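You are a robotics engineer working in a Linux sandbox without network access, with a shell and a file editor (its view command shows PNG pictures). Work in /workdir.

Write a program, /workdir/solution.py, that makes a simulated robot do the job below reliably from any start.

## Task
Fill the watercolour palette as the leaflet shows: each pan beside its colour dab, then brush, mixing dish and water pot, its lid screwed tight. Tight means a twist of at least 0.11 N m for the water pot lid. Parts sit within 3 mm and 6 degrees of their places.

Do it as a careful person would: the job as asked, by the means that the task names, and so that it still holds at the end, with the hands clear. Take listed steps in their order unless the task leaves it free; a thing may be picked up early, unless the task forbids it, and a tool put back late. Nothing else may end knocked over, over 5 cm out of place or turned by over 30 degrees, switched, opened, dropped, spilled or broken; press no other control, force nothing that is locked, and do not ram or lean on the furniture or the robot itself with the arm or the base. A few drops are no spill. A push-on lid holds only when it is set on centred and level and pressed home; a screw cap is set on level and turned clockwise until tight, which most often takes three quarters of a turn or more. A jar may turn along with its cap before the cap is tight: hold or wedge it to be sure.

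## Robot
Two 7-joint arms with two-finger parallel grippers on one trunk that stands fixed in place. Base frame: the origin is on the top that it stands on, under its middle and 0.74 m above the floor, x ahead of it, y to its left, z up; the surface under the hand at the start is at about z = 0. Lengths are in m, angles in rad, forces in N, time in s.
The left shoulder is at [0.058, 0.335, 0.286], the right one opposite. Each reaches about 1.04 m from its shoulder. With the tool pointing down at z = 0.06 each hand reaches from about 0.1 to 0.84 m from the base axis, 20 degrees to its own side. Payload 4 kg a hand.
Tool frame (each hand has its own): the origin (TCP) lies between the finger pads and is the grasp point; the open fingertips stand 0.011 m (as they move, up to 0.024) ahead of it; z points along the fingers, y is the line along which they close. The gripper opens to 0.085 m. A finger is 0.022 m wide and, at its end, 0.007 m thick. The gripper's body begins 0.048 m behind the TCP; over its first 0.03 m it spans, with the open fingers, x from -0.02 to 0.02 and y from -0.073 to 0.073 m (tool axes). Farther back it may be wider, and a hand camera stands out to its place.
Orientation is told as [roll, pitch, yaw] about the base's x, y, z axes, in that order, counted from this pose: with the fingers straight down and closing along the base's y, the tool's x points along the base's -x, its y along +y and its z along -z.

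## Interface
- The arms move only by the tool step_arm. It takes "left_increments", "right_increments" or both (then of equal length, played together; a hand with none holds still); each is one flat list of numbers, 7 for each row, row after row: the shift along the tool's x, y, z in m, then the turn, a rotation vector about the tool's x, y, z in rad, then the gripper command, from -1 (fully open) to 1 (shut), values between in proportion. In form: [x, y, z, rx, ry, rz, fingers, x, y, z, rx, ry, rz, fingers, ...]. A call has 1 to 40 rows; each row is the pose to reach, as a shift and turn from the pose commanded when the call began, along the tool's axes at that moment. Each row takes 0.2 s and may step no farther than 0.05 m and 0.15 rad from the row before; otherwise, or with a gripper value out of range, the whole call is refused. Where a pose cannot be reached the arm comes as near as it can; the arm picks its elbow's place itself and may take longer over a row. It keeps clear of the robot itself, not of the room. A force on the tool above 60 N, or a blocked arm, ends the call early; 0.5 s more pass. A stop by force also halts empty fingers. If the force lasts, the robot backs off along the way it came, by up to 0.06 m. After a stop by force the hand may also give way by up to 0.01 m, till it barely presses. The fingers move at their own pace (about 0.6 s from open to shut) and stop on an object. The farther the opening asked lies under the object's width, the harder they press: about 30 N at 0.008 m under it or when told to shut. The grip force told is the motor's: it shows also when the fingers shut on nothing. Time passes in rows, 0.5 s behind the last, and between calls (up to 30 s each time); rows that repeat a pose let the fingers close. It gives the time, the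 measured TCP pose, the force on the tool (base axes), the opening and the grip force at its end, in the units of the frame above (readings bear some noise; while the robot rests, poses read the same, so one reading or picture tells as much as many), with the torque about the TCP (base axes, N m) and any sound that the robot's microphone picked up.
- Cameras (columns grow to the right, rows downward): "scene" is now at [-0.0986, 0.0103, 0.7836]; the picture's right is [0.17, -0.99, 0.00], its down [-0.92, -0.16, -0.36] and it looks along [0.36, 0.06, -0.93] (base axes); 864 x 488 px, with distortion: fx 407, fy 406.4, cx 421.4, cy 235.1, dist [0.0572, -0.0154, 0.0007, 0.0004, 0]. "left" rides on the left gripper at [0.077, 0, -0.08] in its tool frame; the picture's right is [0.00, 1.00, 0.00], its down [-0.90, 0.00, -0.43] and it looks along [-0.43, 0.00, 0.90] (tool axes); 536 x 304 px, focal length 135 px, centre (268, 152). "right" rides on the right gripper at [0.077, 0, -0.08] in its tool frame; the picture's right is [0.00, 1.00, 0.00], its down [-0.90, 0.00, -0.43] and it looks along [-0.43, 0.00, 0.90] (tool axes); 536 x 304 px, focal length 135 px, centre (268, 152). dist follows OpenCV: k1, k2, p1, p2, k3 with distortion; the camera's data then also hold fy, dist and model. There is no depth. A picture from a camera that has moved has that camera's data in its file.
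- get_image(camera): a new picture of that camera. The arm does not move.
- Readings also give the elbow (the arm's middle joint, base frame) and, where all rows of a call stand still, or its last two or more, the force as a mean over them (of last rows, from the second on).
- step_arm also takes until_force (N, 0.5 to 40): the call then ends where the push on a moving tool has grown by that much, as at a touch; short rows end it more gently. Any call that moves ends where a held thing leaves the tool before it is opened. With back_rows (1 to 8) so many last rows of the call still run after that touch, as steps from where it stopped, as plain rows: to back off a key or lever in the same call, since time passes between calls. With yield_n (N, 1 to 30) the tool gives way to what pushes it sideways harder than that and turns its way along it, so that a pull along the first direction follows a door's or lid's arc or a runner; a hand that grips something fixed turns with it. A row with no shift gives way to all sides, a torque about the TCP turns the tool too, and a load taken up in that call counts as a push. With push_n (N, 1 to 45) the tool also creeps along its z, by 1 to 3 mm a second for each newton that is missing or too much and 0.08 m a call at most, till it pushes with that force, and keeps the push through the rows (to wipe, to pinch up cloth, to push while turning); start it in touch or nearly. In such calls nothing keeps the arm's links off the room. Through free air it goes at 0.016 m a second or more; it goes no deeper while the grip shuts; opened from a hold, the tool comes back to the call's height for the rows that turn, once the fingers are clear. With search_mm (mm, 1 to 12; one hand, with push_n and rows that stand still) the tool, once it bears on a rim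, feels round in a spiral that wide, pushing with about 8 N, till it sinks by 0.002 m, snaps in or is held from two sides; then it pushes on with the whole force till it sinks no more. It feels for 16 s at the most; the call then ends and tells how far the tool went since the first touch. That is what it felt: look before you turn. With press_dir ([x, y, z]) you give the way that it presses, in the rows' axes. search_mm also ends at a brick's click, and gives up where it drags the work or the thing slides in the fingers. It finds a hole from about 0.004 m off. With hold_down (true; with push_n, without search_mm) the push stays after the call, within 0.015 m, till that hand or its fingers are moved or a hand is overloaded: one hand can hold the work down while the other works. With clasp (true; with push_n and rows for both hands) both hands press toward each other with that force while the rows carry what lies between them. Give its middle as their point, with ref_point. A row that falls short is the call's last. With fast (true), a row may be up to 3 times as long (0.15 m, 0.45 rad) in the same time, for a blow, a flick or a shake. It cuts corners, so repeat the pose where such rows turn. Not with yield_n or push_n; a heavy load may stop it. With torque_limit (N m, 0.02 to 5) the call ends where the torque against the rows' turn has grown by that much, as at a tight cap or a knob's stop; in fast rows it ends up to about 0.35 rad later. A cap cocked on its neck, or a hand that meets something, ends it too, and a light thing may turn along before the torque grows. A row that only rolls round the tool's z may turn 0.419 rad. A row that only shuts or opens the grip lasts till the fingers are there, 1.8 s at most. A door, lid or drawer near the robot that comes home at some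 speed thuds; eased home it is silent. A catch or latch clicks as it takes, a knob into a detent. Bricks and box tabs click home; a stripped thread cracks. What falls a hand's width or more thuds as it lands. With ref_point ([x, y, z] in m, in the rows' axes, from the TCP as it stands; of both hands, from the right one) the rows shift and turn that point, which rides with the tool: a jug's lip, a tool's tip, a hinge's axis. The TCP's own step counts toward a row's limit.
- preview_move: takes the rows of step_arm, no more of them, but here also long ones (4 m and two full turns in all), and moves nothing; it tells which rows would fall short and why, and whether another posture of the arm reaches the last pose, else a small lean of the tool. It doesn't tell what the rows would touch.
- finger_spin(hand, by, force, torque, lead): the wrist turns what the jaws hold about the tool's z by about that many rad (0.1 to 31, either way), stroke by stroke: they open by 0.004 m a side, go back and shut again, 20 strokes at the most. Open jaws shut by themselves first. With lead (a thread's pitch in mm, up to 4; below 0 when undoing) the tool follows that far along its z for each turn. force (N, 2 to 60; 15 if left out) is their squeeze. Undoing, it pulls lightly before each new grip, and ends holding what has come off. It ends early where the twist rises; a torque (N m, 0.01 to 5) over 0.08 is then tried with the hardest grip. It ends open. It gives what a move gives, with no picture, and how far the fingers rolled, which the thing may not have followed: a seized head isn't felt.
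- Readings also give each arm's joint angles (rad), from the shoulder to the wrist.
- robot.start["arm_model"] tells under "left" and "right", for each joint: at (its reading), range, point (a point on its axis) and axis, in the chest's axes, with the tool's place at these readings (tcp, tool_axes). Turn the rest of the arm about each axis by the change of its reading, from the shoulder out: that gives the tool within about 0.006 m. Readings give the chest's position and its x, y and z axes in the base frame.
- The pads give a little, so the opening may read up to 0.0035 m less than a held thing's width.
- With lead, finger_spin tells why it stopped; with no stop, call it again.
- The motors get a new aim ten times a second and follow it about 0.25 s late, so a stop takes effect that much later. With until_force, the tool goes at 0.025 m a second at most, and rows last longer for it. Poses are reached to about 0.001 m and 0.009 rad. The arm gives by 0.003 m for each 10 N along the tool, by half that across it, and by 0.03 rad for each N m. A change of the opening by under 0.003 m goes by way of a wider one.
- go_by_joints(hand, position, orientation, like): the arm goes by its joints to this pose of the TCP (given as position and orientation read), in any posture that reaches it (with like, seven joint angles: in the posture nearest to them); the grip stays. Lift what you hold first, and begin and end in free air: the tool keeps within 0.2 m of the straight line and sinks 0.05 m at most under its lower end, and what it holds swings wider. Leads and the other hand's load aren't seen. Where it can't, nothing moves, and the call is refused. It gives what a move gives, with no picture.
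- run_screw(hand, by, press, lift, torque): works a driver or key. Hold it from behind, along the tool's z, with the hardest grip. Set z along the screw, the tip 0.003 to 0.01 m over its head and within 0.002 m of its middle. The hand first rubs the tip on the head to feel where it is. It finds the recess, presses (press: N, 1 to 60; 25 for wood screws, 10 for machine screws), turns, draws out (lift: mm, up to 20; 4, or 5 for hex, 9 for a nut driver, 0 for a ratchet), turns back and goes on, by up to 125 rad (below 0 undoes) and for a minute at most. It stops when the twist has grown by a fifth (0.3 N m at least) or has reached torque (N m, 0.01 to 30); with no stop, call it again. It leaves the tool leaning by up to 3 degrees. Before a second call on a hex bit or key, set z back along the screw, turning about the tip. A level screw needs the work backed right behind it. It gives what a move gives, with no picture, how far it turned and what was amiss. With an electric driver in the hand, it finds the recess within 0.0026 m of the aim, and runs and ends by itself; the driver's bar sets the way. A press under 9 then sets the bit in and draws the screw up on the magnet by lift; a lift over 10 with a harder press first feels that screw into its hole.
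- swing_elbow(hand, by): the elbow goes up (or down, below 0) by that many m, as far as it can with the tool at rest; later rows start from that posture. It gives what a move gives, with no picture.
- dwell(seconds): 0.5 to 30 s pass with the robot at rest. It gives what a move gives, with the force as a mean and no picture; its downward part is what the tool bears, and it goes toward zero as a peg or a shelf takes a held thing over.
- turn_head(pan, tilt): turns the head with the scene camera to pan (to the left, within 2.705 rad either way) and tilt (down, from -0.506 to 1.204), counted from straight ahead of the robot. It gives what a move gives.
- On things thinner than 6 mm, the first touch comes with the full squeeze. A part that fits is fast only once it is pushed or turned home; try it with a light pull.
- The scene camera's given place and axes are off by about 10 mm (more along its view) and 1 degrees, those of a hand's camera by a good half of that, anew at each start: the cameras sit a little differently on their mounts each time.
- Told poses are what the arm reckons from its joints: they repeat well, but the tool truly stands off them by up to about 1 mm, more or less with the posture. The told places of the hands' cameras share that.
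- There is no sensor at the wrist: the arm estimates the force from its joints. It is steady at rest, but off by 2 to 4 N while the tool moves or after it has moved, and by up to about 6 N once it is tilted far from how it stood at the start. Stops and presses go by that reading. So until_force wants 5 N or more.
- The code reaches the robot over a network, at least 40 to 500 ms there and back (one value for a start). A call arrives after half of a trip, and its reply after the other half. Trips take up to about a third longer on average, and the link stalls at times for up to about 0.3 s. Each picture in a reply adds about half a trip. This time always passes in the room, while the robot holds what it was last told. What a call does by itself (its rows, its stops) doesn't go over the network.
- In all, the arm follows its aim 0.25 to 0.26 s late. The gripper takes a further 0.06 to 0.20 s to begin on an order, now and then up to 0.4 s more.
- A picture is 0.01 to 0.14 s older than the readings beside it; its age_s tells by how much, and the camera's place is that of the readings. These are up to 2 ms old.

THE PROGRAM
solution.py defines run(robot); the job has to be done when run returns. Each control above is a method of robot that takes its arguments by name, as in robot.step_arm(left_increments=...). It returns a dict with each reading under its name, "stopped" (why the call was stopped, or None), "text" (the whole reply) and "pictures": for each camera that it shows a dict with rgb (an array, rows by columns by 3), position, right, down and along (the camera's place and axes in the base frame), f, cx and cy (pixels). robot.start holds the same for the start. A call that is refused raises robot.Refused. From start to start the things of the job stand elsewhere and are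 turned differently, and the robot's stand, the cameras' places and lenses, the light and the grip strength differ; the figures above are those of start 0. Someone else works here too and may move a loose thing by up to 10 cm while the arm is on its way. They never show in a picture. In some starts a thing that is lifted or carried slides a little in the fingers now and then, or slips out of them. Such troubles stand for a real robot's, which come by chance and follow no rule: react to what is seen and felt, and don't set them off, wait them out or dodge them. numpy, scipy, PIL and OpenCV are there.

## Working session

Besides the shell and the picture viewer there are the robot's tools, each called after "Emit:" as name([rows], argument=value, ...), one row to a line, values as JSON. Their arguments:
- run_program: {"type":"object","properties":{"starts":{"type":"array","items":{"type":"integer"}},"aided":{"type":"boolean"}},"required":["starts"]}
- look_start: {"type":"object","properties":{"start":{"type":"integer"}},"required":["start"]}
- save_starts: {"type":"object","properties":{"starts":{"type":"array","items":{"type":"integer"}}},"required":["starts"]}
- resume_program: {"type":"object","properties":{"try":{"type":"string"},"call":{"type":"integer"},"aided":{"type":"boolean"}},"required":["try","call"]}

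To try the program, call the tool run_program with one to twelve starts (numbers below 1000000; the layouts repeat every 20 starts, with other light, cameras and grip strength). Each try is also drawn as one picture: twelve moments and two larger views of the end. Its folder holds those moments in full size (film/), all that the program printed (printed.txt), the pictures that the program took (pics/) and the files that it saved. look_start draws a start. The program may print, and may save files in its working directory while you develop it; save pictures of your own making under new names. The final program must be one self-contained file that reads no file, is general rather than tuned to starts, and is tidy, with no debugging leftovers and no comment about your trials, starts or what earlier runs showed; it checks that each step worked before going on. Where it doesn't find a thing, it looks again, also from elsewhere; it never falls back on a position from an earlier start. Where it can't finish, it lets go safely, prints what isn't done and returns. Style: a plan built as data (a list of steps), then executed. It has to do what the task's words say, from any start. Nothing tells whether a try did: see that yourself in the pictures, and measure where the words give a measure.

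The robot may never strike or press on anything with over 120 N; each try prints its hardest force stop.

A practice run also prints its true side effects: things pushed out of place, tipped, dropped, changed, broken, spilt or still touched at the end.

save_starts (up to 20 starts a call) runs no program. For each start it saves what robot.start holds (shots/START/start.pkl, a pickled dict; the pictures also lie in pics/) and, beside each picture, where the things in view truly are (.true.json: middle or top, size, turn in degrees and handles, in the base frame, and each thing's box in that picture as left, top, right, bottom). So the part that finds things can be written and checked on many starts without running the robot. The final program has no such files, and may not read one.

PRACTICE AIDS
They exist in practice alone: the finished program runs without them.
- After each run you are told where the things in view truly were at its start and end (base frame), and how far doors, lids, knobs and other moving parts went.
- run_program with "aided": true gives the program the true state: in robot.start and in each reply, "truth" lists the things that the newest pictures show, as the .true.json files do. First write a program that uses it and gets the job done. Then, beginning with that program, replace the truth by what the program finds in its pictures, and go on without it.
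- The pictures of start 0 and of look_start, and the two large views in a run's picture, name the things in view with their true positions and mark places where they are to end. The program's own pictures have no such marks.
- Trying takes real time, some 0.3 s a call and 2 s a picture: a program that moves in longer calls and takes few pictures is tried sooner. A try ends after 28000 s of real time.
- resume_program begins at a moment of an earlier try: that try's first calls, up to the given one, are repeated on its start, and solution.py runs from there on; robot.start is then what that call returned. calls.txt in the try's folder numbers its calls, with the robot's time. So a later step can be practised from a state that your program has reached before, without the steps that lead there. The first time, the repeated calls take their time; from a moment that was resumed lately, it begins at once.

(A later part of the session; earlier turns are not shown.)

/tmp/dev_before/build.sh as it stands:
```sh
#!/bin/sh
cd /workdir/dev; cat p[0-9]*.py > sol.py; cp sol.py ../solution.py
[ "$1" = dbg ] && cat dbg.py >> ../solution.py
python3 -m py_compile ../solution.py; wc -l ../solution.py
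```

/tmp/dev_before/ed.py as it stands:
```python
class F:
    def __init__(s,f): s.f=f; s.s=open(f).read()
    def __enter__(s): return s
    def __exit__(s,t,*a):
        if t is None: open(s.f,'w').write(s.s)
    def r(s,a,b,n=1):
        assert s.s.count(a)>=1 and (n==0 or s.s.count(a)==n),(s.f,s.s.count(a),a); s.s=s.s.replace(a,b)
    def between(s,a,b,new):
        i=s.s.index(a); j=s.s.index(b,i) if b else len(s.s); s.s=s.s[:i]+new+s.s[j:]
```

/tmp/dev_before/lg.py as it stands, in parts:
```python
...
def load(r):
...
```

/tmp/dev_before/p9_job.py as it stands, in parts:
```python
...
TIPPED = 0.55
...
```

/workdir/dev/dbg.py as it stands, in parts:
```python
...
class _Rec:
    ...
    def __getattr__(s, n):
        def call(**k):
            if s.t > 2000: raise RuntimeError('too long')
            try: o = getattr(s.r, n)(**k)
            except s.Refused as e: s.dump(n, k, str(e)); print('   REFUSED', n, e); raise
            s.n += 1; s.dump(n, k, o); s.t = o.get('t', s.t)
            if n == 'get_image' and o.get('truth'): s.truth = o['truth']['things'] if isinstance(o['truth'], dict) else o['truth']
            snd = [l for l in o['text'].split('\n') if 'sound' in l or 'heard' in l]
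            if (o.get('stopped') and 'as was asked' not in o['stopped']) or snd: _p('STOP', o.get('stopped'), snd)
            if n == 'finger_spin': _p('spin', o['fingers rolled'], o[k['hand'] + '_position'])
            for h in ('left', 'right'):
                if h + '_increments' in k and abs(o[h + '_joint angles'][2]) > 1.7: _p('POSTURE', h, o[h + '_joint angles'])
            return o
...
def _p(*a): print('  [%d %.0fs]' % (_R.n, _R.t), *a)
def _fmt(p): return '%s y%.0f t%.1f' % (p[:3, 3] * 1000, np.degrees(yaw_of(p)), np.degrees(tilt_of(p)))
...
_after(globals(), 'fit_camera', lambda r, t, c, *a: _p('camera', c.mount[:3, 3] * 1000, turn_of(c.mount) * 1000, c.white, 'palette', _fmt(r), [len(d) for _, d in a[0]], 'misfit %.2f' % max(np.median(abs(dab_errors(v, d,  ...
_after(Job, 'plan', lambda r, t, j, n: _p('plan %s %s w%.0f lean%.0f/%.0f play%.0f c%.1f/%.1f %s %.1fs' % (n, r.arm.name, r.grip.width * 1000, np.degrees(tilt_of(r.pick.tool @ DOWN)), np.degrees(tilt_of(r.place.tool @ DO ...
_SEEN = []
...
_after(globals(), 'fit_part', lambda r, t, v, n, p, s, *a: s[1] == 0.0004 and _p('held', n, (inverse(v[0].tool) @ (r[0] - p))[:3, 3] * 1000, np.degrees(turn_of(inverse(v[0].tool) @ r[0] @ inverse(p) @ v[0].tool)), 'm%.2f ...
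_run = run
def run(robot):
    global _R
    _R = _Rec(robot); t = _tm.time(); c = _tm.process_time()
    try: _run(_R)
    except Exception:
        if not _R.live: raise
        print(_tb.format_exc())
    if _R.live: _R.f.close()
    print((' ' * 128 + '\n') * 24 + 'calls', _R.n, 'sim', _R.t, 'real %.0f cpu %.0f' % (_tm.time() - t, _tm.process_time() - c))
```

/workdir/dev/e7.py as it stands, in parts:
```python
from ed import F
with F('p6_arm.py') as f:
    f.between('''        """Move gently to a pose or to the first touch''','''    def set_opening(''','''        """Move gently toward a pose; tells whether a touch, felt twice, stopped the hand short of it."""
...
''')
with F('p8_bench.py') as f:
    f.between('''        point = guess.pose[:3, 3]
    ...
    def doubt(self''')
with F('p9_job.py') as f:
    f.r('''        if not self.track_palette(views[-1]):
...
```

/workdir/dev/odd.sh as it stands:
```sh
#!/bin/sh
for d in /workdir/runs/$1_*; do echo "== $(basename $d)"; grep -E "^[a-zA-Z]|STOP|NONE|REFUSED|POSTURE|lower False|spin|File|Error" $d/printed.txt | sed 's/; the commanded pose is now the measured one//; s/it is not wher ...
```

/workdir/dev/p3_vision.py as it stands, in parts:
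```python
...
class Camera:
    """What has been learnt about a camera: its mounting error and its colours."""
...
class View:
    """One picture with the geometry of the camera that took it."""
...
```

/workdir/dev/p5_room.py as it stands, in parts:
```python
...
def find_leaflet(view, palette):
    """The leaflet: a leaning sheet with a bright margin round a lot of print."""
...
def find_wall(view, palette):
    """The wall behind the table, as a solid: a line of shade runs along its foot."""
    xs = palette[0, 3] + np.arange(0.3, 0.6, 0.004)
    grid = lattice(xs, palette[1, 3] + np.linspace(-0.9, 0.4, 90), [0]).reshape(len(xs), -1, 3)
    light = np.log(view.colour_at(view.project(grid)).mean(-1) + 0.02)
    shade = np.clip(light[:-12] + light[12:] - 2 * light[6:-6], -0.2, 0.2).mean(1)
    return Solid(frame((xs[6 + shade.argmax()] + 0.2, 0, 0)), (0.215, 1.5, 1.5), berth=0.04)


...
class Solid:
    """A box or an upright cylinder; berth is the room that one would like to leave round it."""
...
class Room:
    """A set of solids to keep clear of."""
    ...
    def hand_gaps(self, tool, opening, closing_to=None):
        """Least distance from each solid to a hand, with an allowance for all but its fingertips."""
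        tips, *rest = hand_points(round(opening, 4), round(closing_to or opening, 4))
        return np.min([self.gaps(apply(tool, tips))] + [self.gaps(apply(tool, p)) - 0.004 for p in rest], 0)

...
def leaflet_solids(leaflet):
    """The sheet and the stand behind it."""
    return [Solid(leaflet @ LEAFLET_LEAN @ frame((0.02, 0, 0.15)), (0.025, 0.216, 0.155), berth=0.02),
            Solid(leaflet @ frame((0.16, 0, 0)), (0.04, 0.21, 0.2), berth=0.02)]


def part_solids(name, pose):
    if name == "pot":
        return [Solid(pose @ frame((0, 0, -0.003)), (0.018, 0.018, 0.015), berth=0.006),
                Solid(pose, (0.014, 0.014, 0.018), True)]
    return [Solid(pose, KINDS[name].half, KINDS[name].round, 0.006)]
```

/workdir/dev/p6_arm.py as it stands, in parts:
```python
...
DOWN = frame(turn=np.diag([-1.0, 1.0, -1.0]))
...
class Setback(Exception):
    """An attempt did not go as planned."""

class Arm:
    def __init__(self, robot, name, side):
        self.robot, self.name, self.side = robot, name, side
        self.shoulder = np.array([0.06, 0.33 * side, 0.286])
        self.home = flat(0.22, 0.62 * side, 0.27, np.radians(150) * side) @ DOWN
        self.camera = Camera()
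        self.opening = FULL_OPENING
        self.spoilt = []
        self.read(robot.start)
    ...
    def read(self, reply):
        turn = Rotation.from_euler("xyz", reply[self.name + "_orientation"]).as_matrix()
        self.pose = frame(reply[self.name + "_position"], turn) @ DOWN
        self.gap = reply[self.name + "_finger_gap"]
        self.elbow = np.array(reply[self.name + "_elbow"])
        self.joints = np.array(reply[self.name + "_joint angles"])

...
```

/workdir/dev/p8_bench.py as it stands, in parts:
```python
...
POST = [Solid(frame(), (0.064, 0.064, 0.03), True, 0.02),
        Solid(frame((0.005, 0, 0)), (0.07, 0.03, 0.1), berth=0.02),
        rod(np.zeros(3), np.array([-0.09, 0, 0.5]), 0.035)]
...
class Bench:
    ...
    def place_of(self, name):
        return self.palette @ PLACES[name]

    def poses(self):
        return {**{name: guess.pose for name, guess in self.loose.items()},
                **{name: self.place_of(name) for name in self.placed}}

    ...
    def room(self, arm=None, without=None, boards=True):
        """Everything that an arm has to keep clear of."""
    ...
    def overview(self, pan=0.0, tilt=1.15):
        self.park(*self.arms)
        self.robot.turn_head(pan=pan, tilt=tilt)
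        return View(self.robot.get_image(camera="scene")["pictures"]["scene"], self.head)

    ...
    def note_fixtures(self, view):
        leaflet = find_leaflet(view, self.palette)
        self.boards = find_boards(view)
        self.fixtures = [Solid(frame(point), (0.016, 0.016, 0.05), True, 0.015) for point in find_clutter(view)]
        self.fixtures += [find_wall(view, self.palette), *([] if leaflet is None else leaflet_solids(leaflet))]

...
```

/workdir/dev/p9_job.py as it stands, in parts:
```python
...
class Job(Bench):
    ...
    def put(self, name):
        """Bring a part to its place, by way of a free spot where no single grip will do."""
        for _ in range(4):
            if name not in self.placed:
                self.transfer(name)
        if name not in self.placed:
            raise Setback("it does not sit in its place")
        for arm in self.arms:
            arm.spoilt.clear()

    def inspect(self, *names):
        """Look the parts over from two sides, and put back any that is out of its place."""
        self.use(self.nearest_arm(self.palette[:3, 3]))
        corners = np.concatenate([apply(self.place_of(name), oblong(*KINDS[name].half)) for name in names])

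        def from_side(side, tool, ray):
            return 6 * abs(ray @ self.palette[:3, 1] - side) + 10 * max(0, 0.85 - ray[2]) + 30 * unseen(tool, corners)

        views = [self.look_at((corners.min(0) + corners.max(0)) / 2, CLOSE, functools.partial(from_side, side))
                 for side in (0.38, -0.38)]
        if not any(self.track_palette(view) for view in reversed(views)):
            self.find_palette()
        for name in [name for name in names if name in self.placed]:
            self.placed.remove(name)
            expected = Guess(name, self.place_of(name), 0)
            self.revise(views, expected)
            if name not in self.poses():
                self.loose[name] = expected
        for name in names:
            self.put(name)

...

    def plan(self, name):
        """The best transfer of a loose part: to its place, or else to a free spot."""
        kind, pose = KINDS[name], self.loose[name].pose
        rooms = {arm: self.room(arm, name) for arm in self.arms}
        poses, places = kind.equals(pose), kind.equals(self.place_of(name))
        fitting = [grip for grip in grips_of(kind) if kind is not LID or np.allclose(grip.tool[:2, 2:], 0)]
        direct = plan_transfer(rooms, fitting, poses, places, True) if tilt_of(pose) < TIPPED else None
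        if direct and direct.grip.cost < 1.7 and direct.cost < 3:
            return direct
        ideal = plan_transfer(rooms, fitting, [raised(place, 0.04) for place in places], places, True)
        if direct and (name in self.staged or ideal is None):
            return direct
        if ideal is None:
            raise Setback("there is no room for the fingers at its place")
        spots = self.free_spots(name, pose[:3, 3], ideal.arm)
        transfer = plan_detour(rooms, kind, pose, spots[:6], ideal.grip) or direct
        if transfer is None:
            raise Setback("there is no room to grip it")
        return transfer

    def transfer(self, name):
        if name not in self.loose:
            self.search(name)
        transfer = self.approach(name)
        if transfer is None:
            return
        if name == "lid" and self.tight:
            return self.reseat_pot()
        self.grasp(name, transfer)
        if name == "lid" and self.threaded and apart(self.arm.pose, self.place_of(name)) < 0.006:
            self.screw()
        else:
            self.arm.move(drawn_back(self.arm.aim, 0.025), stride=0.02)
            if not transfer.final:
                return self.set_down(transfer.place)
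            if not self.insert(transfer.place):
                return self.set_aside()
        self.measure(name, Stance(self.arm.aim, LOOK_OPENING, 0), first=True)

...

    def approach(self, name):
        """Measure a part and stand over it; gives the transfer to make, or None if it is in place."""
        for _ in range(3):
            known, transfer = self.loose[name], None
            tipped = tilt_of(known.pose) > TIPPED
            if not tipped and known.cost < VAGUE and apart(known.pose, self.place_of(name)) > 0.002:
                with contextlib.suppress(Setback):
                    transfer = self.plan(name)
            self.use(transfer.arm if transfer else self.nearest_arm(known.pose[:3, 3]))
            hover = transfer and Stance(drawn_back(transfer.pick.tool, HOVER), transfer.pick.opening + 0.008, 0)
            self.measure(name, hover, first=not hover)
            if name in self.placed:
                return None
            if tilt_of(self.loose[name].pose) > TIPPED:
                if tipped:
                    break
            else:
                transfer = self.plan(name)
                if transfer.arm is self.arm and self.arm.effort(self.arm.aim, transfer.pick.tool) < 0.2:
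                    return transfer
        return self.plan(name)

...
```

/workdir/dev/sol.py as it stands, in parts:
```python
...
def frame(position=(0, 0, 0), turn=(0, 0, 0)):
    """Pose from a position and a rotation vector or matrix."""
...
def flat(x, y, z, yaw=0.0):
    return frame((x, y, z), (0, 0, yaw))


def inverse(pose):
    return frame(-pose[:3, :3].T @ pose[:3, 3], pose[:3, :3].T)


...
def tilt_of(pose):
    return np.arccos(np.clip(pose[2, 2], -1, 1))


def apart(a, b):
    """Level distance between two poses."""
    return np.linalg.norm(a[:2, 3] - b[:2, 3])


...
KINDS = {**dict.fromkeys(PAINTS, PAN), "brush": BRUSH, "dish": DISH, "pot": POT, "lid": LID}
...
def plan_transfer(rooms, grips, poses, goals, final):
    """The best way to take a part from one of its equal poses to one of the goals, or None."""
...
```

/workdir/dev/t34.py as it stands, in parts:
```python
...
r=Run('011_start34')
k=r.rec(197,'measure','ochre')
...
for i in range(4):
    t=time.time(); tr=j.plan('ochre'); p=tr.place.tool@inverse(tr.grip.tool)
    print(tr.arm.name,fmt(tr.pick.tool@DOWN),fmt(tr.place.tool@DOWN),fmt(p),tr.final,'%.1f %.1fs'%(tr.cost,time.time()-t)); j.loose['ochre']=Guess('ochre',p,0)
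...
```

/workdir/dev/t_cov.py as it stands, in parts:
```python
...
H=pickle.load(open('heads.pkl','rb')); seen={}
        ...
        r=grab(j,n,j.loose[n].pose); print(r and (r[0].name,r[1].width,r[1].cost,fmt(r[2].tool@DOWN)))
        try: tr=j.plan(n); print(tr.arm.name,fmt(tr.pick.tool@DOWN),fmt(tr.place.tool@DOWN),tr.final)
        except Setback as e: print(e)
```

View /tmp/a.png

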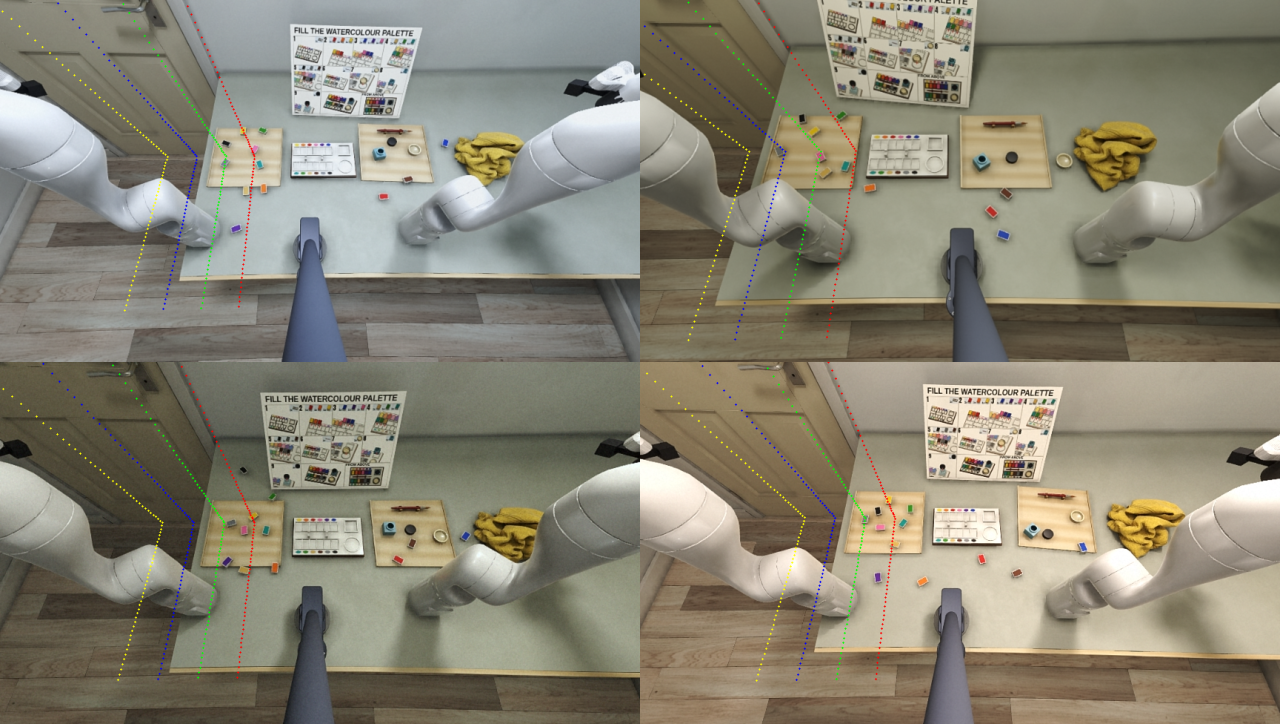

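```bash
cd /workdir/dev && cat > /tmp/e.py <<'EOF'
from ed import F
with F('p5_room.py') as f:
    f.r('"""The wall behind the table, as a solid: a line of shade runs along its foot."""','"""The foot of the wall behind the palette: a line of shade runs along it."""')
    f.r("    return Solid(frame((xs[6 + shade.argmax()] + 0.2, 0, 0)), (0.215, 1.5, 1.5), berth=0.04)\n", "    return flat(xs[6 + shade.argmax()], palette[1, 3], 0)\n")
    f.r('''def part_solids(''','''def wall_solids(wall):
    """The wall, and the door handle that stands out from it beside the table."""
    return [Solid(wall @ frame((0.2, 0, 0)), (0.215, 1.5, 1.5), berth=0.04),
            Solid(wall @ frame((0, 0.7, 0.3)), (0.08, 0.22, 0.1), berth=0.04)]


def part_solids(''')
with F('p6_arm.py') as f:
    f.r('''class Arm:''','''class Cramped(Setback):
    """Other things leave the fingers no room."""


class Arm:''')
with F('p8_bench.py') as f:
    f.r("[find_wall(view, self.palette), *([] if leaflet is None else leaflet_solids(leaflet))]", "wall_solids(find_wall(view, self.palette)) + ([] if leaflet is None else leaflet_solids(leaflet))")
with F('p9_job.py') as f:
    f.r('''            if name not in self.placed:
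                self.transfer(name)
''','''            try:
                if name not in self.placed:
                    self.transfer(name)
            except Cramped:
                self.make_room(name)
                raise
''')
    f.r('''    def inspect(self, *names):''','''    def make_room(self, name):
        """Move the nearest loose part away from this one and its place; with none near, look round anew."""
        gaps = {other: min(apart(guess.pose, self.loose[name].pose), apart(guess.pose, self.place_of(name)))
                for other, guess in self.loose.items() if other != name}
        if min(gaps.values(), default=np.inf) < 0.07:
            self.transfer(min(gaps, key=gaps.get), aside=True)
        else:
            self.note_fixtures(self.overview())

    def inspect(self, *names):''')
    f.between("    def plan(self, name):", "        poses, places = kind.equals", '''    def plan(self, name, aside, boards=True):
        """The best transfer of a loose part: to its place, or else to a free spot."""
        kind, pose = KINDS[name], self.loose[name].pose
        rooms = {arm: self.room(arm, name, boards) for arm in self.arms}
''')
    f.r("        direct = plan_transfer(rooms, fitting, poses, places, True) if tilt_of(pose) < TIPPED else None\n",
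        "        direct = None if aside or tilt_of(pose) > TIPPED else plan_transfer(rooms, fitting, poses, places, True)\n")
    f.r('raise Setback("there is no room for the fingers at its place")','raise Cramped("there is no room for the fingers at its place")')
    f.r('''        if transfer is None:
            raise Setback("there is no room to grip it")
        return transfer

    def transfer(self, name):''','''        if transfer is None and not boards:
            raise Cramped("there is no room to grip it")
        return transfer or self.plan(name, aside, boards=False)  # the fingers can feel for a board's edge

    def transfer(self, name, aside=False):''')
    f.r("self.approach(name)","self.approach(name, aside)")
    f.r("def approach(self, name):","def approach(self, name, aside):")
    f.r("self.plan(name)","self.plan(name, aside)",3)
with F('dbg.py') as f:
    f.r("lambda r, t, j, n: _p('plan","lambda r, t, j, n, *a: _p('plan")
    f.r("_run = run\n", '''_tv, _mv = Arm.travel, Arm.move
def _travel(s, goal, room, *a, **k):
    s._room = room
    try: _tv(s, goal, room, *a, **k)
    finally: s._room = None
def _move(s, *poses, **k):
    if getattr(s, '_room', None):
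        g = np.array([s._room.hand_gaps(p, s.gap) for p in poses]); i, j = np.unravel_index(g.argmin(), g.shape)
        if g.min() < 0.002: _p('ROUTE gap %.0f at %d/%d' % (g.min() * 1000, i, len(poses)), s.name, _fmt(poses[i] @ DOWN), 'solid', inverse(s._room.into[j])[:3, 3] * 1000, s._room.half[j] * 1000)
    _mv(s, *poses, **k)
Arm.travel, Arm.move = _travel, _move
_run = run
''')
    f.r("if 'sound' in l or 'heard' in l]","if 'sound' in l or 'heard' in l or 'leant' in l]")
    f.r("(' ' * 128 + '\\n') * 24","(' ' * 3100 + '\\n')")
for n in ('t_plan.py','t_cov.py','t34.py'):
    s=open(n).read().replace("j.plan(n)","j.plan(n,False)").replace("j.plan('ochre')","j.plan('ochre',False)"); open(n,'w').write(s)
EOF
./py /tmp/e.py; sed -i 's/|POSTURE|/|POSTURE|ROUTE|/' odd.sh; ./build.sh dbg
cat > t_route.py <<'EOF'
# gaps of all commanded rows in logged runs to the fixed things
from t_cov import *
import glob
for run in sys.argv[1:]:
  for d in sorted(glob.glob('/workdir/runs/%s_*'%run)):
    name=d.split('/')[-1]; h=H[name]; v=View(h['pic'],Camera(**h['cam'])); p=h['palette']
    sol_=wall_solids(find_wall(v,p))+leaflet_solids(find_leaflet(v,p))+POST; room=Room(sol_)
    f=open(d+'/shots.pkl','rb'); i=-1; last=None; best=[(1,0)]*len(sol_)
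    while True:
        try: n,k,o=pickle.load(f)
        except Exception: break
        if n[0]=='#' or not isinstance(o,dict): continue
        i+=1
        for hd in ('left','right'):
            if hd+'_increments' in k:
                a=frame(last[hd+'_position'],Rotation.from_euler('xyz',last[hd+'_orientation']).as_matrix())@DOWN
                for x in np.array(k[hd+'_increments']).reshape(-1,7):
                    g=room.hand_gaps(a@frame(x[:3],x[3:6]),round(o[hd+'_finger_gap'],2))
                    best=[min(b,(round(q*1000),i) if q<.03 else (99,0)) if b!=(1,0) else (99,0) for b,q in zip(best,g)]
        if 'left_position' in o: last=o
    print(name,' '.join('%s %d@%d'%(w,*b) for w,b in zip('wall handle sheet stand foot bracket pole'.split(),best) if b[0]<12))
EOF
timeout 550 ./py t_route.py 013 016
```

```text
2060 ../solution.py
013_start31 
013_start35 sheet 3@209 bracket 1@307
013_start36 
013_start37 sheet 1@203
013_start38 bracket 5@41
013_start39 sheet 10@174
013_start40 sheet -7@98
013_start41 
013_start46 
013_start48 
013_start49 
013_start54 sheet 10@240
016_start42 wall 9@311 sheet -18@207
016_start43 wall 10@283
016_start44 wall -76@193 sheet 3@347
016_start45 sheet 4@190
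016_start47 
016_start50 
016_start52 
016_start53 sheet 5@88
016_start61 wall -73@296 handle -49@301 sheet 7@328
016_start64 wall -75@176 sheet 2@323
016_start73 sheet 9@262
016_start81 
```

```bash
cd /workdir/dev && cat > /tmp/e.py <<'EOF'
from ed import F
with F('p9_job.py') as f:
    f.r('''        gaps = {other: min(apart(guess.pose, self.loose[name].pose), apart(guess.pose, self.place_of(name)))
                for other, guess in self.loose.items() if other != name}
''','''        ends = [self.place_of(name), self.poses().get(name, self.place_of(name))]
        gaps = {other: min(apart(self.loose[other].pose, end) for end in ends) for other in self.loose if other != name}
''')
    f.r('self.placed.remove("pot")','self.placed.discard("pot")')
    f.r("    troubles = (Setback, robot.Refused)\n","    troubles = (Setback, robot.Refused, ValueError, cv2.error)  # the last two: a picture that upsets a fit\n")
EOF
./py /tmp/e.py; ./build.sh dbg; (timeout 550 ./py t_plan.py 2 3 13 > /tmp/p0.txt 2>&1 &  timeout 550 ./py t_plan.py 19 17 > /tmp/p1.txt 2>&1; wait); cat /tmp/p0.txt /tmp/p1.txt | cut -c1-75 | sed 's/^\(START [0-9]*\).*/\1/' | grep -E "START|FAIL|STAGE|Error|black"
```

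```text
2060 ../solution.py
START 2
   orange@[0.2  0.33] l w30 lean30 play14 c1.5/2.7 STAGE 5.6s
   blue@[ 0.13 -0.28] l w30 lean30 play14 c1.5/3.6 STAGE 0.9s
START 3
   purple@[0.23 0.32] l w30 lean15 play14 c1.2/2.1 STAGE 0.8s
START 13
   red@[ 0.18 -0.27] l w19 lean15 play14 c0.9/2.0 STAGE 0.8s
   brown@[ 0.23 -0.32] l w30 lean15 play14 c0.9/2.0 STAGE 0.8s
   black@[0.53 0.26] l w30 lean0 play14 c0.8/2.5  0.5s
START 19
   purple@[0.18 0.37] l w19 lean30 play14 c1.7/2.7 STAGE 0.6s
START 17
```

Emit:
run_program(starts=[84,101,93,63,62,72,51,60,74,55,57,59], aided=true)

```text
start 84: the program ran to its end; ended at 877 s after 425 calls; force stops 0; side effects: none; picture: runs/017_start84/film.png
truly, at the start (base frame, m): paint pan middle [0.426, 0.277, 0.006], turned 114.0 degrees; paint pan middle [0.099, 0.22, 0.006], turned -2.0 degrees; paint pan middle [0.216, -0.205, 0.012], turned 24.0 degrees; paint pan middle [0.339, 0.325, 0.012], turned -35.0 degrees; paint pan middle [0.173, 0.421, 0.012], turned -63.0 degrees; paint pan middle [0.15, -0.286, 0.01], turned 140.0 degrees; paint pan middle [0.303, 0.231, 0.012], turned -164.0 degrees; paint pan middle [0.358, 0.253, 0.012], turned -99.0 degrees; paint pan middle [0.228, 0.346, 0.012], turned 134.0 degrees; paint pan middle [0.078, -0.163, 0.006], turned -123.0 degrees; paint pan middle [0.282, 0.376, 0.012], turned -96.0 degrees; paint pan middle [0.416, 0.366, 0.009], turned 65.0 degrees; pocket brush middle [0.365, -0.247, 0.018], turned -88.0 degrees; square water pot middle [0.312, -0.141, 0.024], turned 171.0 degrees; mixing dish middle [0.304, -0.311, 0.014], turned -4.0 degrees; water pot lid middle [0.285, -0.237, 0.012], turned -88.0 degrees
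truly, at the end (base frame, m): paint pan middle [0.291, 0.145, 0.024], turned 90.0 degrees; paint pan middle [0.291, 0.122, 0.024], turned 90.0 degrees; paint pan middle [0.291, 0.099, 0.024], turned 90.0 degrees; paint pan middle [0.291, 0.075, 0.024], turned -90.0 degrees; paint pan middle [0.291, 0.051, 0.024], turned -90.0 degrees; paint pan middle [0.291, 0.029, 0.024], turned -90.0 degrees; paint pan middle [0.229, 0.145, 0.024], turned 90.0 degrees; paint pan middle [0.229, 0.121, 0.024], turned -90.0 degrees; paint pan middle [0.229, 0.098, 0.024], turned 90.0 degrees; paint pan middle [0.229, 0.075, 0.024], turned -90.0 degrees; paint pan middle [0.229, 0.051, 0.024], turned -90.0 degrees; paint pan middle [0.229, 0.029, 0.024], turned 90.0 degrees; pocket brush middle [0.259, 0.077, 0.03], turned -90.0 degrees; square water pot middle [0.292, -0.027, 0.036], turned 180.0 degrees; mixing dish middle [0.228, -0.028, 0.026], turned -2.0 degrees; water pot lid middle [0.292, -0.027, 0.053], turned 98.0 degrees
                                                                                                                                                                                                                                                                                                                                                                                                                                                                                                                                                                                                                                                                                                                                                                                                                                                                                                                                                                                                                                                                                                                                                                                                                                                                                                                                                                                                                    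                                                                                                                                                                                                                                                                                                                                                                                                                                                                                                                                                                                                                                                                                                                                                                                                                                                                                                                                                                                                                                                                                                                                         
calls 425 sim 877.0 real 1574 cpu 140

start 101: the program ran to its end; ended at 893 s after 409 calls; force stops 0; side effects: none; picture: runs/017_start101/film.png
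truly, at the start (base frame, m): paint pan middle [0.431, 0.247, 0.012], turned 90.0 degrees; paint pan middle [0.2, 0.155, 0.01], turned 95.0 degrees; paint pan middle [0.168, -0.25, 0.006], turned -178.0 degrees; paint pan middle [0.352, 0.197, 0.012], turned -109.0 degrees; paint pan middle [0.065, 0.232, 0.006], turned 21.0 degrees; paint pan middle [0.376, -0.504, 0.006], turned 64.0 degrees; paint pan middle [0.289, 0.175, 0.012], turned -68.0 degrees; paint pan middle [0.433, 0.174, 0.012], turned -23.0 degrees; paint pan middle [0.192, 0.214, 0.006], turned -85.0 degrees; paint pan middle [0.228, -0.34, 0.012], turned -165.0 degrees; paint pan middle [0.296, 0.297, 0.012], turned -119.0 degrees; paint pan middle [0.376, 0.303, 0.012], turned 159.0 degrees; pocket brush middle [0.427, -0.324, 0.018], turned -92.0 degrees; square water pot middle [0.326, -0.252, 0.024], turned 10.0 degrees; mixing dish middle [0.345, -0.383, 0.014], turned -92.0 degrees; water pot lid middle [0.382, -0.308, 0.012], turned 26.0 degrees
truly, at the end (base frame, m): paint pan middle [0.341, 0.045, 0.024], turned 90.0 degrees; paint pan middle [0.341, 0.022, 0.024], turned 90.0 degrees; paint pan middle [0.341, -0.002, 0.024], turned -89.0 degrees; paint pan middle [0.341, -0.025, 0.024], turned 90.0 degrees; paint pan middle [0.341, -0.049, 0.024], turned 90.0 degrees; paint pan middle [0.341, -0.071, 0.024], turned 91.0 degrees; paint pan middle [0.279, 0.045, 0.024], turned -90.0 degrees; paint pan middle [0.279, 0.022, 0.024], turned -90.0 degrees; paint pan middle [0.279, -0.001, 0.024], turned -90.0 degrees; paint pan middle [0.279, -0.025, 0.024], turned -90.0 degrees; paint pan middle [0.279, -0.048, 0.024], turned 91.0 degrees; paint pan middle [0.279, -0.071, 0.024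], turned 90.0 degrees; pocket brush middle [0.31, -0.022, 0.03], turned -90.0 degrees; square water pot middle [0.342, -0.127, 0.036], turned 2.0 degrees; mixing dish middle [0.279, -0.127, 0.026], turned -37.0 degrees; water pot lid middle [0.342, -0.127, 0.053], turned -125.0 degrees
                                                                                                                                                                                                                                                                                                                                                                                                                                                                                                                                                                                                                                                                                                                                                                                                                                                                                                                                                                                                                                                                                                                                                                                                                                                                                                                                                                                                                                                                                                                                                                                                                                                                                                                                                                                                                                                                                                                                                                                                                                                                                                                                                                                                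                                                                                                                                                                                                                                                                                                                                                             
calls 409 sim 892.7 real 1471 cpu 120

start 93: the program ran to its end; ended at 876 s after 407 calls; force stops 0; side effects: none; picture: runs/017_start93/film.png
truly, at the start (base frame, m): paint pan middle [0.332, 0.2, 0.012], turned -138.0 degrees; paint pan middle [0.154, 0.116, 0.011], turned 85.0 degrees; paint pan middle [0.178, -0.268, 0.012], turned 148.0 degrees; paint pan middle [0.28, 0.225, 0.012], turned -81.0 degrees; paint pan middle [0.172, 0.266, 0.012], turned -126.0 degrees; paint pan middle [0.261, -0.494, 0.006], turned -131.0 degrees; paint pan middle [0.28, 0.153, 0.012], turned -99.0 degrees; paint pan middle [0.411, 0.141, 0.01], turned 64.0 degrees; paint pan middle [0.146, 0.212, 0.006], turned -15.0 degrees; paint pan middle [0.233, -0.319, 0.012], turned -119.0 degrees; paint pan middle [0.307, 0.271, 0.012], turned 20.0 degrees; paint pan middle [0.529, 0.255, 0.006], turned 131.0 degrees; pocket brush middle [0.363, -0.335, 0.018], turned -90.0 degrees; square water pot middle [0.283, -0.25, 0.024], turned -90.0 degrees; mixing dish middle [0.258, -0.412, 0.014], turned 126.0 degrees; water pot lid middle [0.283, -0.322, 0.012], turned -90.0 degrees
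truly, at the end (base frame, m): paint pan middle [0.291, 0.044, 0.024], turned -90.0 degrees; paint pan middle [0.291, 0.021, 0.024], turned 90.0 degrees; paint pan middle [0.292, -0.002, 0.024], turned -90.0 degrees; paint pan middle [0.291, -0.025, 0.024], turned -90.0 degrees; paint pan middle [0.291, -0.049, 0.024], turned -90.0 degrees; paint pan middle [0.291, -0.072, 0.024], turned -91.0 degrees; paint pan middle [0.229, 0.044, 0.024], turned -90.0 degrees; paint pan middle [0.229, 0.021, 0.024], turned -91.0 degrees; paint pan middle [0.229, -0.002, 0.024], turned 90.0 degrees; paint pan middle [0.229, -0.025, 0.024], turned -90.0 degrees; paint pan middle [0.229, -0.049, 0.024], turned -91.0 degrees; paint pan middle [0.229, -0.071, 0.024], turned -91.0 degrees; pocket brush middle [0.26, -0.022, 0.03], turned -90.0 degrees; square water pot middle [0.292, -0.127, 0.036], turned -89.0 degrees; mixing dish middle [0.228, -0.128, 0.026], turned -164.0 degrees; water pot lid middle [0.292, -0.127, 0.053], turned 147.0 degrees
                                                                                                                                                                                                                                                                                                                                                                                                                                                                                                                                                                                                                                                                                                                                                                                                                                                                                                                                                                                                                                                                                                                                                                                                                                                                                                                                                                                                     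                                                                                                                                                                                                                                                                                                                                                                                                                                                                                                                                                                                                                                                                                                                                                                                                                                                                                                                                                                                                                                                                                                                                                        
calls 407 sim 875.8 real 1599 cpu 151

start 63: the program ran to its end; ended at 734 s after 376 calls; force stops 0; side effects: none; picture: runs/017_start63/film.png
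truly, at the start (base frame, m): paint pan middle [0.532, 0.283, 0.006], turned 27.0 degrees; paint pan middle [0.286, 0.196, 0.012], turned -38.0 degrees; paint pan middle [0.142, -0.155, 0.006], turned 80.0 degrees; paint pan middle [0.331, 0.297, 0.012], turned -179.0 degrees; paint pan middle [0.229, 0.319, 0.012], turned 161.0 degrees; paint pan middle [0.26, -0.356, 0.012], turned 32.0 degrees; paint pan middle [0.371, 0.239, 0.012], turned 2.0 degrees; paint pan middle [0.449, 0.184, 0.012], turned 58.0 degrees; paint pan middle [0.28, 0.252, 0.012], turned -18.0 degrees; paint pan middle [0.256, -0.281, 0.012], turned -118.0 degrees; paint pan middle [0.367, 0.382, 0.012], turned -136.0 degrees; paint pan middle [0.605, 0.285, 0.006], turned 138.0 degrees; pocket brush middle [0.418, -0.287, 0.018], turned -95.0 degrees; square water pot middle [0.345, -0.196, 0.024], turned -95.0 degrees; mixing dish middle [0.312, -0.337, 0.014], turned 175.0 degrees; water pot lid middle [0.357, -0.253, 0.012], turned 177.0 degrees
truly, at the end (base frame, m): paint pan middle [0.341, 0.095, 0.024], turned 90.0 degrees; paint pan middle [0.341, 0.072, 0.024], turned -90.0 degrees; paint pan middle [0.342, 0.049, 0.024], turned 90.0 degrees; paint pan middle [0.342, 0.025, 0.024], turned -90.0 degrees; paint pan middle [0.341, 0.002, 0.024], turned 90.0 degrees; paint pan middle [0.341, -0.022, 0.024], turned 90.0 degrees; paint pan middle [0.279, 0.094, 0.024], turned 90.0 degrees; paint pan middle [0.279, 0.071, 0.024], turned 90.0 degrees; paint pan middle [0.279, 0.049, 0.024], turned -90.0 degrees; paint pan middle [0.279, 0.025, 0.024], turned -90.0 degrees; paint pan middle [0.279, 0.001, 0.024], turned -90.0 degrees; paint pan middle [0.279, -0.022, 0.024], turned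 90.0 degrees; pocket brush middle [0.31, 0.028, 0.03], turned -90.0 degrees; square water pot middle [0.342, -0.077, 0.036], turned -89.0 degrees; mixing dish middle [0.279, -0.077, 0.026], turned -135.0 degrees; water pot lid middle [0.342, -0.077, 0.053], turned 25.0 degrees
                                                                                                                                                                                                                                                                                                                                                                                                                                                                                                                                                                                                                                                                                                                                                                                                                                                                                                                                                                                                                                                                                                                                                                                                                                                                                                                                                                                                                                                                                                                                                                                                                                                                                                                                                                                                                                                                                                                                                                                                                                                                                                                                                                                                         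                                                                                                                                                                                                                                                                                                                                                    
calls 376 sim 734.2 real 1266 cpu 117

start 62: the program ran to its end; ended at 862 s after 437 calls; force stops 0; side effects: none; picture: runs/017_start62/film.png
truly, at the start (base frame, m): paint pan middle [0.425, 0.321, 0.012], turned -65.0 degrees; paint pan middle [0.197, 0.326, 0.006], turned 2.0 degrees; paint pan middle [0.271, -0.178, 0.012], turned -137.0 degrees; paint pan middle [0.346, 0.339, 0.012], turned 70.0 degrees; paint pan middle [0.28, 0.388, 0.012], turned 55.0 degrees; paint pan middle [0.13, -0.278, 0.006], turned -116.0 degrees; paint pan middle [0.381, 0.292, 0.012], turned 165.0 degrees; paint pan middle [0.457, 0.272, 0.011], turned 53.0 degrees; paint pan middle [0.253, 0.318, 0.012], turned -79.0 degrees; paint pan middle [0.136, -0.131, 0.006], turned -118.0 degrees; paint pan middle [0.329, 0.393, 0.012], turned -94.0 degrees; paint pan middle [0.586, 0.396, 0.006], turned 13.0 degrees; pocket brush middle [0.42, -0.236, 0.018], turned -91.0 degrees; square water pot middle [0.379, -0.166, 0.024], turned 16.0 degrees; mixing dish middle [0.355, -0.32, 0.014], turned 25.0 degrees; water pot lid middle [0.292, -0.234, 0.012], turned 128.0 degrees
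truly, at the end (base frame, m): paint pan middle [0.341, 0.145, 0.024], turned -90.0 degrees; paint pan middle [0.341, 0.121, 0.024], turned -90.0 degrees; paint pan middle [0.341, 0.098, 0.024], turned -90.0 degrees; paint pan middle [0.341, 0.075, 0.024], turned -90.0 degrees; paint pan middle [0.341, 0.051, 0.024], turned 90.0 degrees; paint pan middle [0.341, 0.028, 0.024], turned 90.0 degrees; paint pan middle [0.279, 0.145, 0.024], turned 90.0 degrees; paint pan middle [0.279, 0.121, 0.024], turned 90.0 degrees; paint pan middle [0.279, 0.099, 0.024], turned -91.0 degrees; paint pan middle [0.278, 0.075, 0.024], turned -90.0 degrees; paint pan middle [0.279, 0.052, 0.024], turned -90.0 degrees; paint pan middle [0.279, 0.028, 0.024], turned -90.0 degrees; pocket brush middle [0.31, 0.078, 0.03], turned -90.0 degrees; square water pot middle [0.342, -0.027, 0.036], turned 2.0 degrees; mixing dish middle [0.278, -0.028, 0.026], turned 79.0 degrees; water pot lid middle [0.342, -0.027, 0.053], turned -8.0 degrees
                                                                                                                                                                                                                                                                                                                                                                                                                                                                                                                                                                                                                                                                                                                                                                                                                                                                                                                                                                                                                                                                                                                                                                                                                                                                                                                                                                                                                     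                                                                                                                                                                                                                                                                                                                                                                                                                                                                                                                                                                                                                                                                                                                                                                                                                                                                                                                                                                                                                                                                                                                                        
calls 437 sim 861.5 real 1473 cpu 146

start 72: the program ran to its end; ended at 914 s after 424 calls; force stops 0; side effects: none; picture: runs/017_start72/film.png
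truly, at the start (base frame, m): paint pan middle [0.348, 0.192, 0.012], turned 82.0 degrees; paint pan middle [0.08, 0.178, 0.006], turned 74.0 degrees; paint pan middle [0.162, -0.259, 0.01], turned 48.0 degrees; paint pan middle [0.298, 0.219, 0.012], turned 95.0 degrees; paint pan middle [0.199, 0.332, 0.012], turned 78.0 degrees; paint pan middle [0.228, -0.426, 0.012], turned -166.0 degrees; paint pan middle [0.264, 0.177, 0.012], turned 126.0 degrees; paint pan middle [0.372, 0.133, 0.012], turned 70.0 degrees; paint pan middle [0.099, 0.248, 0.006], turned -79.0 degrees; paint pan middle [0.222, -0.369, 0.012], turned 120.0 degrees; paint pan middle [0.303, 0.269, 0.012], turned 65.0 degrees; paint pan middle [0.463, 0.222, 0.006], turned -106.0 degrees; pocket brush middle [0.369, -0.358, 0.018], turned -94.0 degrees; square water pot middle [0.296, -0.267, 0.024], turned -94.0 degrees; mixing dish middle [0.285, -0.413, 0.014], turned -94.0 degrees; water pot lid middle [0.291, -0.339, 0.012], turned -94.0 degrees
truly, at the end (base frame, m): paint pan middle [0.291, 0.045, 0.024], turned 90.0 degrees; paint pan middle [0.291, 0.022, 0.024], turned 90.0 degrees; paint pan middle [0.291, -0.002, 0.024], turned 90.0 degrees; paint pan middle [0.291, -0.025, 0.024], turned 90.0 degrees; paint pan middle [0.291, -0.048, 0.024], turned 90.0 degrees; paint pan middle [0.291, -0.072, 0.024], turned -90.0 degrees; paint pan middle [0.229, 0.045, 0.024], turned 90.0 degrees; paint pan middle [0.229, 0.022, 0.024], turned 90.0 degrees; paint pan middle [0.229, -0.002, 0.024], turned -90.0 degrees; paint pan middle [0.229, -0.025, 0.024], turned 90.0 degrees; paint pan middle [0.229, -0.049, 0.024], turned 90.0 degrees; paint pan middle [0.229, -0.071, 0.024], turned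 -90.0 degrees; pocket brush middle [0.26, -0.022, 0.03], turned -90.0 degrees; square water pot middle [0.292, -0.127, 0.036], turned -89.0 degrees; mixing dish middle [0.228, -0.127, 0.026], turned -33.0 degrees; water pot lid middle [0.292, -0.127, 0.053], turned 112.0 degrees
                                                                                                                                                                                                                                                                                                                                                                                                                                                                                                                                                                                                                                                                                                                                                                                                                                                                                                                                                                                                                                                                                                                                                                                                                                                                                                                                                                                                                                                                                                                                                                                                                                                                                                                                                                                                                                                                                                                                                                                                                                                                                                                                                                                                       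                                                                                                                                                                                                                                                                                                                                                      
calls 424 sim 913.9 real 1603 cpu 156

start 51: the program ran to its end; ended at 872 s after 422 calls; force stops 0; side effects: none; picture: runs/017_start51/film.png
truly, at the start (base frame, m): paint pan middle [0.337, 0.386, 0.012], turned 51.0 degrees; paint pan middle [0.156, 0.255, 0.011], turned 38.0 degrees; paint pan middle [0.164, -0.109, 0.012], turned -75.0 degrees; paint pan middle [0.278, 0.362, 0.012], turned -78.0 degrees; paint pan middle [0.039, 0.45, 0.006], turned -119.0 degrees; paint pan middle [0.054, -0.21, 0.006], turned -130.0 degrees; paint pan middle [0.255, 0.285, 0.012], turned 13.0 degrees; paint pan middle [0.329, 0.276, 0.012], turned -47.0 degrees; paint pan middle [0.147, 0.301, 0.01], turned 76.0 degrees; paint pan middle [0.228, -0.208, 0.012], turned 160.0 degrees; paint pan middle [0.227, 0.415, 0.012], turned 74.0 degrees; paint pan middle [0.353, 0.438, 0.012], turned -90.0 degrees; pocket brush middle [0.363, -0.185, 0.018], turned -90.0 degrees; square water pot middle [0.278, -0.084, 0.024], turned 48.0 degrees; mixing dish middle [0.429, -0.386, 0.008], turned 34.0 degrees; water pot lid middle [0.291, -0.153, 0.012], turned 155.0 degrees
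truly, at the end (base frame, m): paint pan middle [0.291, 0.194, 0.024], turned 90.0 degrees; paint pan middle [0.291, 0.171, 0.024], turned -90.0 degrees; paint pan middle [0.291, 0.148, 0.024], turned -90.0 degrees; paint pan middle [0.291, 0.125, 0.024], turned 90.0 degrees; paint pan middle [0.291, 0.101, 0.024], turned 89.0 degrees; paint pan middle [0.291, 0.078, 0.024], turned 90.0 degrees; paint pan middle [0.229, 0.195, 0.024], turned -90.0 degrees; paint pan middle [0.229, 0.171, 0.024], turned -90.0 degrees; paint pan middle [0.229, 0.149, 0.024], turned 90.0 degrees; paint pan middle [0.229, 0.125, 0.024], turned 90.0 degrees; paint pan middle [0.229, 0.101, 0.024], turned 90.0 degrees; paint pan middle [0.229, 0.078, 0.024], turned 90.0 degrees; pocket brush middle [0.26, 0.129, 0.03], turned -90.0 degrees; square water pot middle [0.291, 0.023, 0.036], turned 1.0 degrees; mixing dish middle [0.228, 0.023, 0.026], turned 113.0 degrees; water pot lid middle [0.291, 0.023, 0.053], turned -1.0 degrees
                                                                                                                                                                                                                                                                                                                                                                                                                                                                                                                                                                                                                                                                                                                                                                                                                                                                                                                                                                                                                                                                                                                                                                                                                                                                                                                                                                                                                           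                                                                                                                                                                                                                                                                                                                                                                                                                                                                                                                                                                                                                                                                                                                                                                                                                                                                                                                                                                                                                                                                                                                                  
calls 422 sim 872.2 real 1489 cpu 145

start 60: the program ran to its end; ended at 828 s after 446 calls; force stops 0; side effects: none; picture: runs/017_start60/film.png
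truly, at the start (base frame, m): paint pan middle [0.43, 0.336, 0.012], turned -93.0 degrees; paint pan middle [0.147, 0.206, 0.006], turned -37.0 degrees; paint pan middle [0.173, -0.171, 0.006], turned -28.0 degrees; paint pan middle [0.363, 0.323, 0.012], turned -126.0 degrees; paint pan middle [0.217, -0.302, 0.012], turned 134.0 degrees; paint pan middle [0.304, 0.289, 0.012], turned 5.0 degrees; paint pan middle [0.418, 0.233, 0.012], turned -33.0 degrees; paint pan middle [0.177, 0.344, 0.006], turned 3.0 degrees; paint pan middle [0.234, -0.252, 0.012], turned -139.0 degrees; paint pan middle [0.344, 0.38, 0.012], turned 81.0 degrees; paint pan middle [0.401, 0.426, 0.012], turned -72.0 degrees; pocket brush middle [0.413, -0.235, 0.018], turned -90.0 degrees; square water pot middle [0.333, -0.15, 0.024], turned -90.0 degrees; mixing dish middle [0.366, -0.301, 0.014], turned -81.0 degrees; water pot lid middle [0.333, -0.222, 0.012], turned -90.0 degrees; paint parts board middle [0.33, -0.225, 0.01], turned -90.0 degrees
truly, at the end (base frame, m): paint pan middle [0.341, 0.145, 0.024], turned -90.0 degrees; paint pan middle [0.341, 0.122, 0.024], turned -90.0 degrees; paint pan middle [0.341, 0.099, 0.024], turned -90.0 degrees; paint pan middle [0.341, 0.075, 0.024], turned 90.0 degrees; paint pan middle [0.341, 0.052, 0.024], turned 90.0 degrees; paint pan middle [0.341, 0.029, 0.024], turned 90.0 degrees; paint pan middle [0.278, 0.145, 0.024], turned -90.0 degrees; paint pan middle [0.279, 0.122, 0.024], turned -89.0 degrees; paint pan middle [0.278, 0.099, 0.024], turned -90.0 degrees; paint pan middle [0.278, 0.075, 0.024], turned -90.0 degrees; paint pan middle [0.279, 0.052, 0.024], turned 90.0 degrees; paint pan middle [0.279, 0.028, 0.024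], turned -90.0 degrees; pocket brush middle [0.309, 0.077, 0.03], turned -90.0 degrees; square water pot middle [0.342, -0.027, 0.036], turned -90.0 degrees; mixing dish middle [0.279, -0.027, 0.026], turned -65.0 degrees; water pot lid middle [0.342, -0.027, 0.053], turned 97.0 degrees
                                                                                                                                                                                                                                                                                                                                                                                                                                                                                                                                                                                                                                                                                                                                                                                                                                                                                                                                                                                                                                                                                                                                                                                                                                                                                                                                                                                                                                                                                                                                                                                                                                                                                                                                                                                                                                                                                                                                                                                                                                                                                                                                                                                               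                                                                                                                                                                                                                                                                                                                                                              
calls 446 sim 827.9 real 1446 cpu 127

start 74: the program ran to its end; ended at 933 s after 415 calls; force stops 0; side effects: none; picture: runs/017_start74/film.png
truly, at the start (base frame, m): paint pan middle [0.507, 0.321, 0.006], turned -105.0 degrees; paint pan middle [0.245, 0.238, 0.012], turned -167.0 degrees; paint pan middle [0.196, -0.123, 0.006], turned -3.0 degrees; paint pan middle [0.356, 0.328, 0.012], turned -167.0 degrees; paint pan middle [0.268, 0.43, 0.012], turned 108.0 degrees; paint pan middle [0.349, -0.406, 0.006], turned 156.0 degrees; paint pan middle [0.356, 0.255, 0.012], turned 64.0 degrees; paint pan middle [0.433, 0.221, 0.012], turned -119.0 degrees; paint pan middle [0.195, 0.287, 0.01], turned 170.0 degrees; paint pan middle [0.17, -0.281, 0.006], turned -68.0 degrees; paint pan middle [0.345, 0.383, 0.012], turned -1.0 degrees; paint pan middle [0.385, 0.386, 0.012], turned -68.0 degrees; pocket brush middle [0.462, -0.219, 0.018], turned -86.0 degrees; square water pot middle [0.41, -0.118, 0.024], turned -52.0 degrees; mixing dish middle [0.387, -0.287, 0.014], turned -86.0 degrees; water pot lid middle [0.409, -0.198, 0.012], turned -114.0 degrees
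truly, at the end (base frame, m): paint pan middle [0.341, 0.145, 0.024], turned -89.0 degrees; paint pan middle [0.341, 0.122, 0.024], turned 90.0 degrees; paint pan middle [0.341, 0.098, 0.024], turned -90.0 degrees; paint pan middle [0.341, 0.074, 0.024], turned 90.0 degrees; paint pan middle [0.341, 0.051, 0.024], turned 90.0 degrees; paint pan middle [0.341, 0.028, 0.024], turned -90.0 degrees; paint pan middle [0.279, 0.145, 0.024], turned -91.0 degrees; paint pan middle [0.279, 0.121, 0.024], turned -90.0 degrees; paint pan middle [0.279, 0.098, 0.024], turned -90.0 degrees; paint pan middle [0.279, 0.075, 0.024], turned -90.0 degrees; paint pan middle [0.279, 0.052, 0.024], turned -90.0 degrees; paint pan middle [0.279, 0.028, 0.024], turned -90.0 degrees; pocket brush middle [0.309, 0.078, 0.03], turned -90.0 degrees; square water pot middle [0.342, -0.027, 0.036], turned 1.0 degrees; mixing dish middle [0.278, -0.027, 0.026], turned -86.0 degrees; water pot lid middle [0.342, -0.027, 0.053], turned 66.0 degrees
                                                                                                                                                                                                                                                                                                                                                                                                                                                                                                                                                                                                                                                                                                                                                                                                                                                                                                                                                                                                                                                                                                                                                                                                                                                                                                                                                                                                                  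                                                                                                                                                                                                                                                                                                                                                                                                                                                                                                                                                                                                                                                                                                                                                                                                                                                                                                                                                                                                                                                                                                                                           
calls 415 sim 933.0 real 1635 cpu 138

start 55: the program ran to its end; ended at 824 s after 428 calls; force stops 0; side effects: none; picture: runs/017_start55/film.png
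truly, at the start (base frame, m): paint pan middle [0.463, 0.416, 0.01], turned -138.0 degrees; paint pan middle [0.195, 0.364, 0.009], turned 144.0 degrees; paint pan middle [0.208, -0.031, 0.006], turned -125.0 degrees; paint pan middle [0.359, 0.442, 0.012], turned 169.0 degrees; paint pan middle [0.23, 0.512, 0.012], turned 88.0 degrees; paint pan middle [0.1, -0.168, 0.006], turned 102.0 degrees; paint pan middle [0.326, 0.385, 0.012], turned 90.0 degrees; paint pan middle [0.466, 0.326, 0.01], turned -47.0 degrees; paint pan middle [0.214, 0.425, 0.012], turned 55.0 degrees; paint pan middle [0.1, -0.007, 0.006], turned -92.0 degrees; paint pan middle [0.328, 0.525, 0.012], turned -49.0 degrees; paint pan middle [0.445, 0.525, 0.012], turned 118.0 degrees; pocket brush middle [0.457, -0.132, 0.018], turned -91.0 degrees; square water pot middle [0.393, -0.06, 0.024], turned -73.0 degrees; mixing dish middle [0.412, -0.313, 0.008], turned 116.0 degrees; water pot lid middle [0.357, -0.148, 0.012], turned -53.0 degrees
truly, at the end (base frame, m): paint pan middle [0.342, 0.245, 0.024], turned 90.0 degrees; paint pan middle [0.341, 0.222, 0.024], turned 90.0 degrees; paint pan middle [0.341, 0.198, 0.024], turned -91.0 degrees; paint pan middle [0.341, 0.175, 0.024], turned 90.0 degrees; paint pan middle [0.341, 0.152, 0.024], turned 90.0 degrees; paint pan middle [0.34, 0.129, 0.024], turned 90.0 degrees; paint pan middle [0.279, 0.245, 0.024], turned -90.0 degrees; paint pan middle [0.279, 0.222, 0.024], turned 90.0 degrees; paint pan middle [0.279, 0.199, 0.024], turned -91.0 degrees; paint pan middle [0.279, 0.175, 0.024], turned -91.0 degrees; paint pan middle [0.278, 0.152, 0.024], turned -91.0 degrees; paint pan middle [0.278, 0.129, 0.024], turned 90.0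 degrees; pocket brush middle [0.309, 0.176, 0.03], turned -91.0 degrees; square water pot middle [0.341, 0.073, 0.036], turned -89.0 degrees; mixing dish middle [0.278, 0.074, 0.026], turned 174.0 degrees; water pot lid middle [0.341, 0.073, 0.053], turned 155.0 degrees
                                                                                                                                                                                                                                                                                                                                                                                                                                                                                                                                                                                                                                                                                                                                                                                                                                                                                                                                                                                                                                                                                                                                                                                                                                                                                                                                                                                                                                                                                                                                                                                                                                                                                                                                                                                                                                                                                                                                                                                                                                                                                                                                                                                                                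                                                                                                                                                                                                                                                                                                                                             
calls 428 sim 823.8 real 1476 cpu 127

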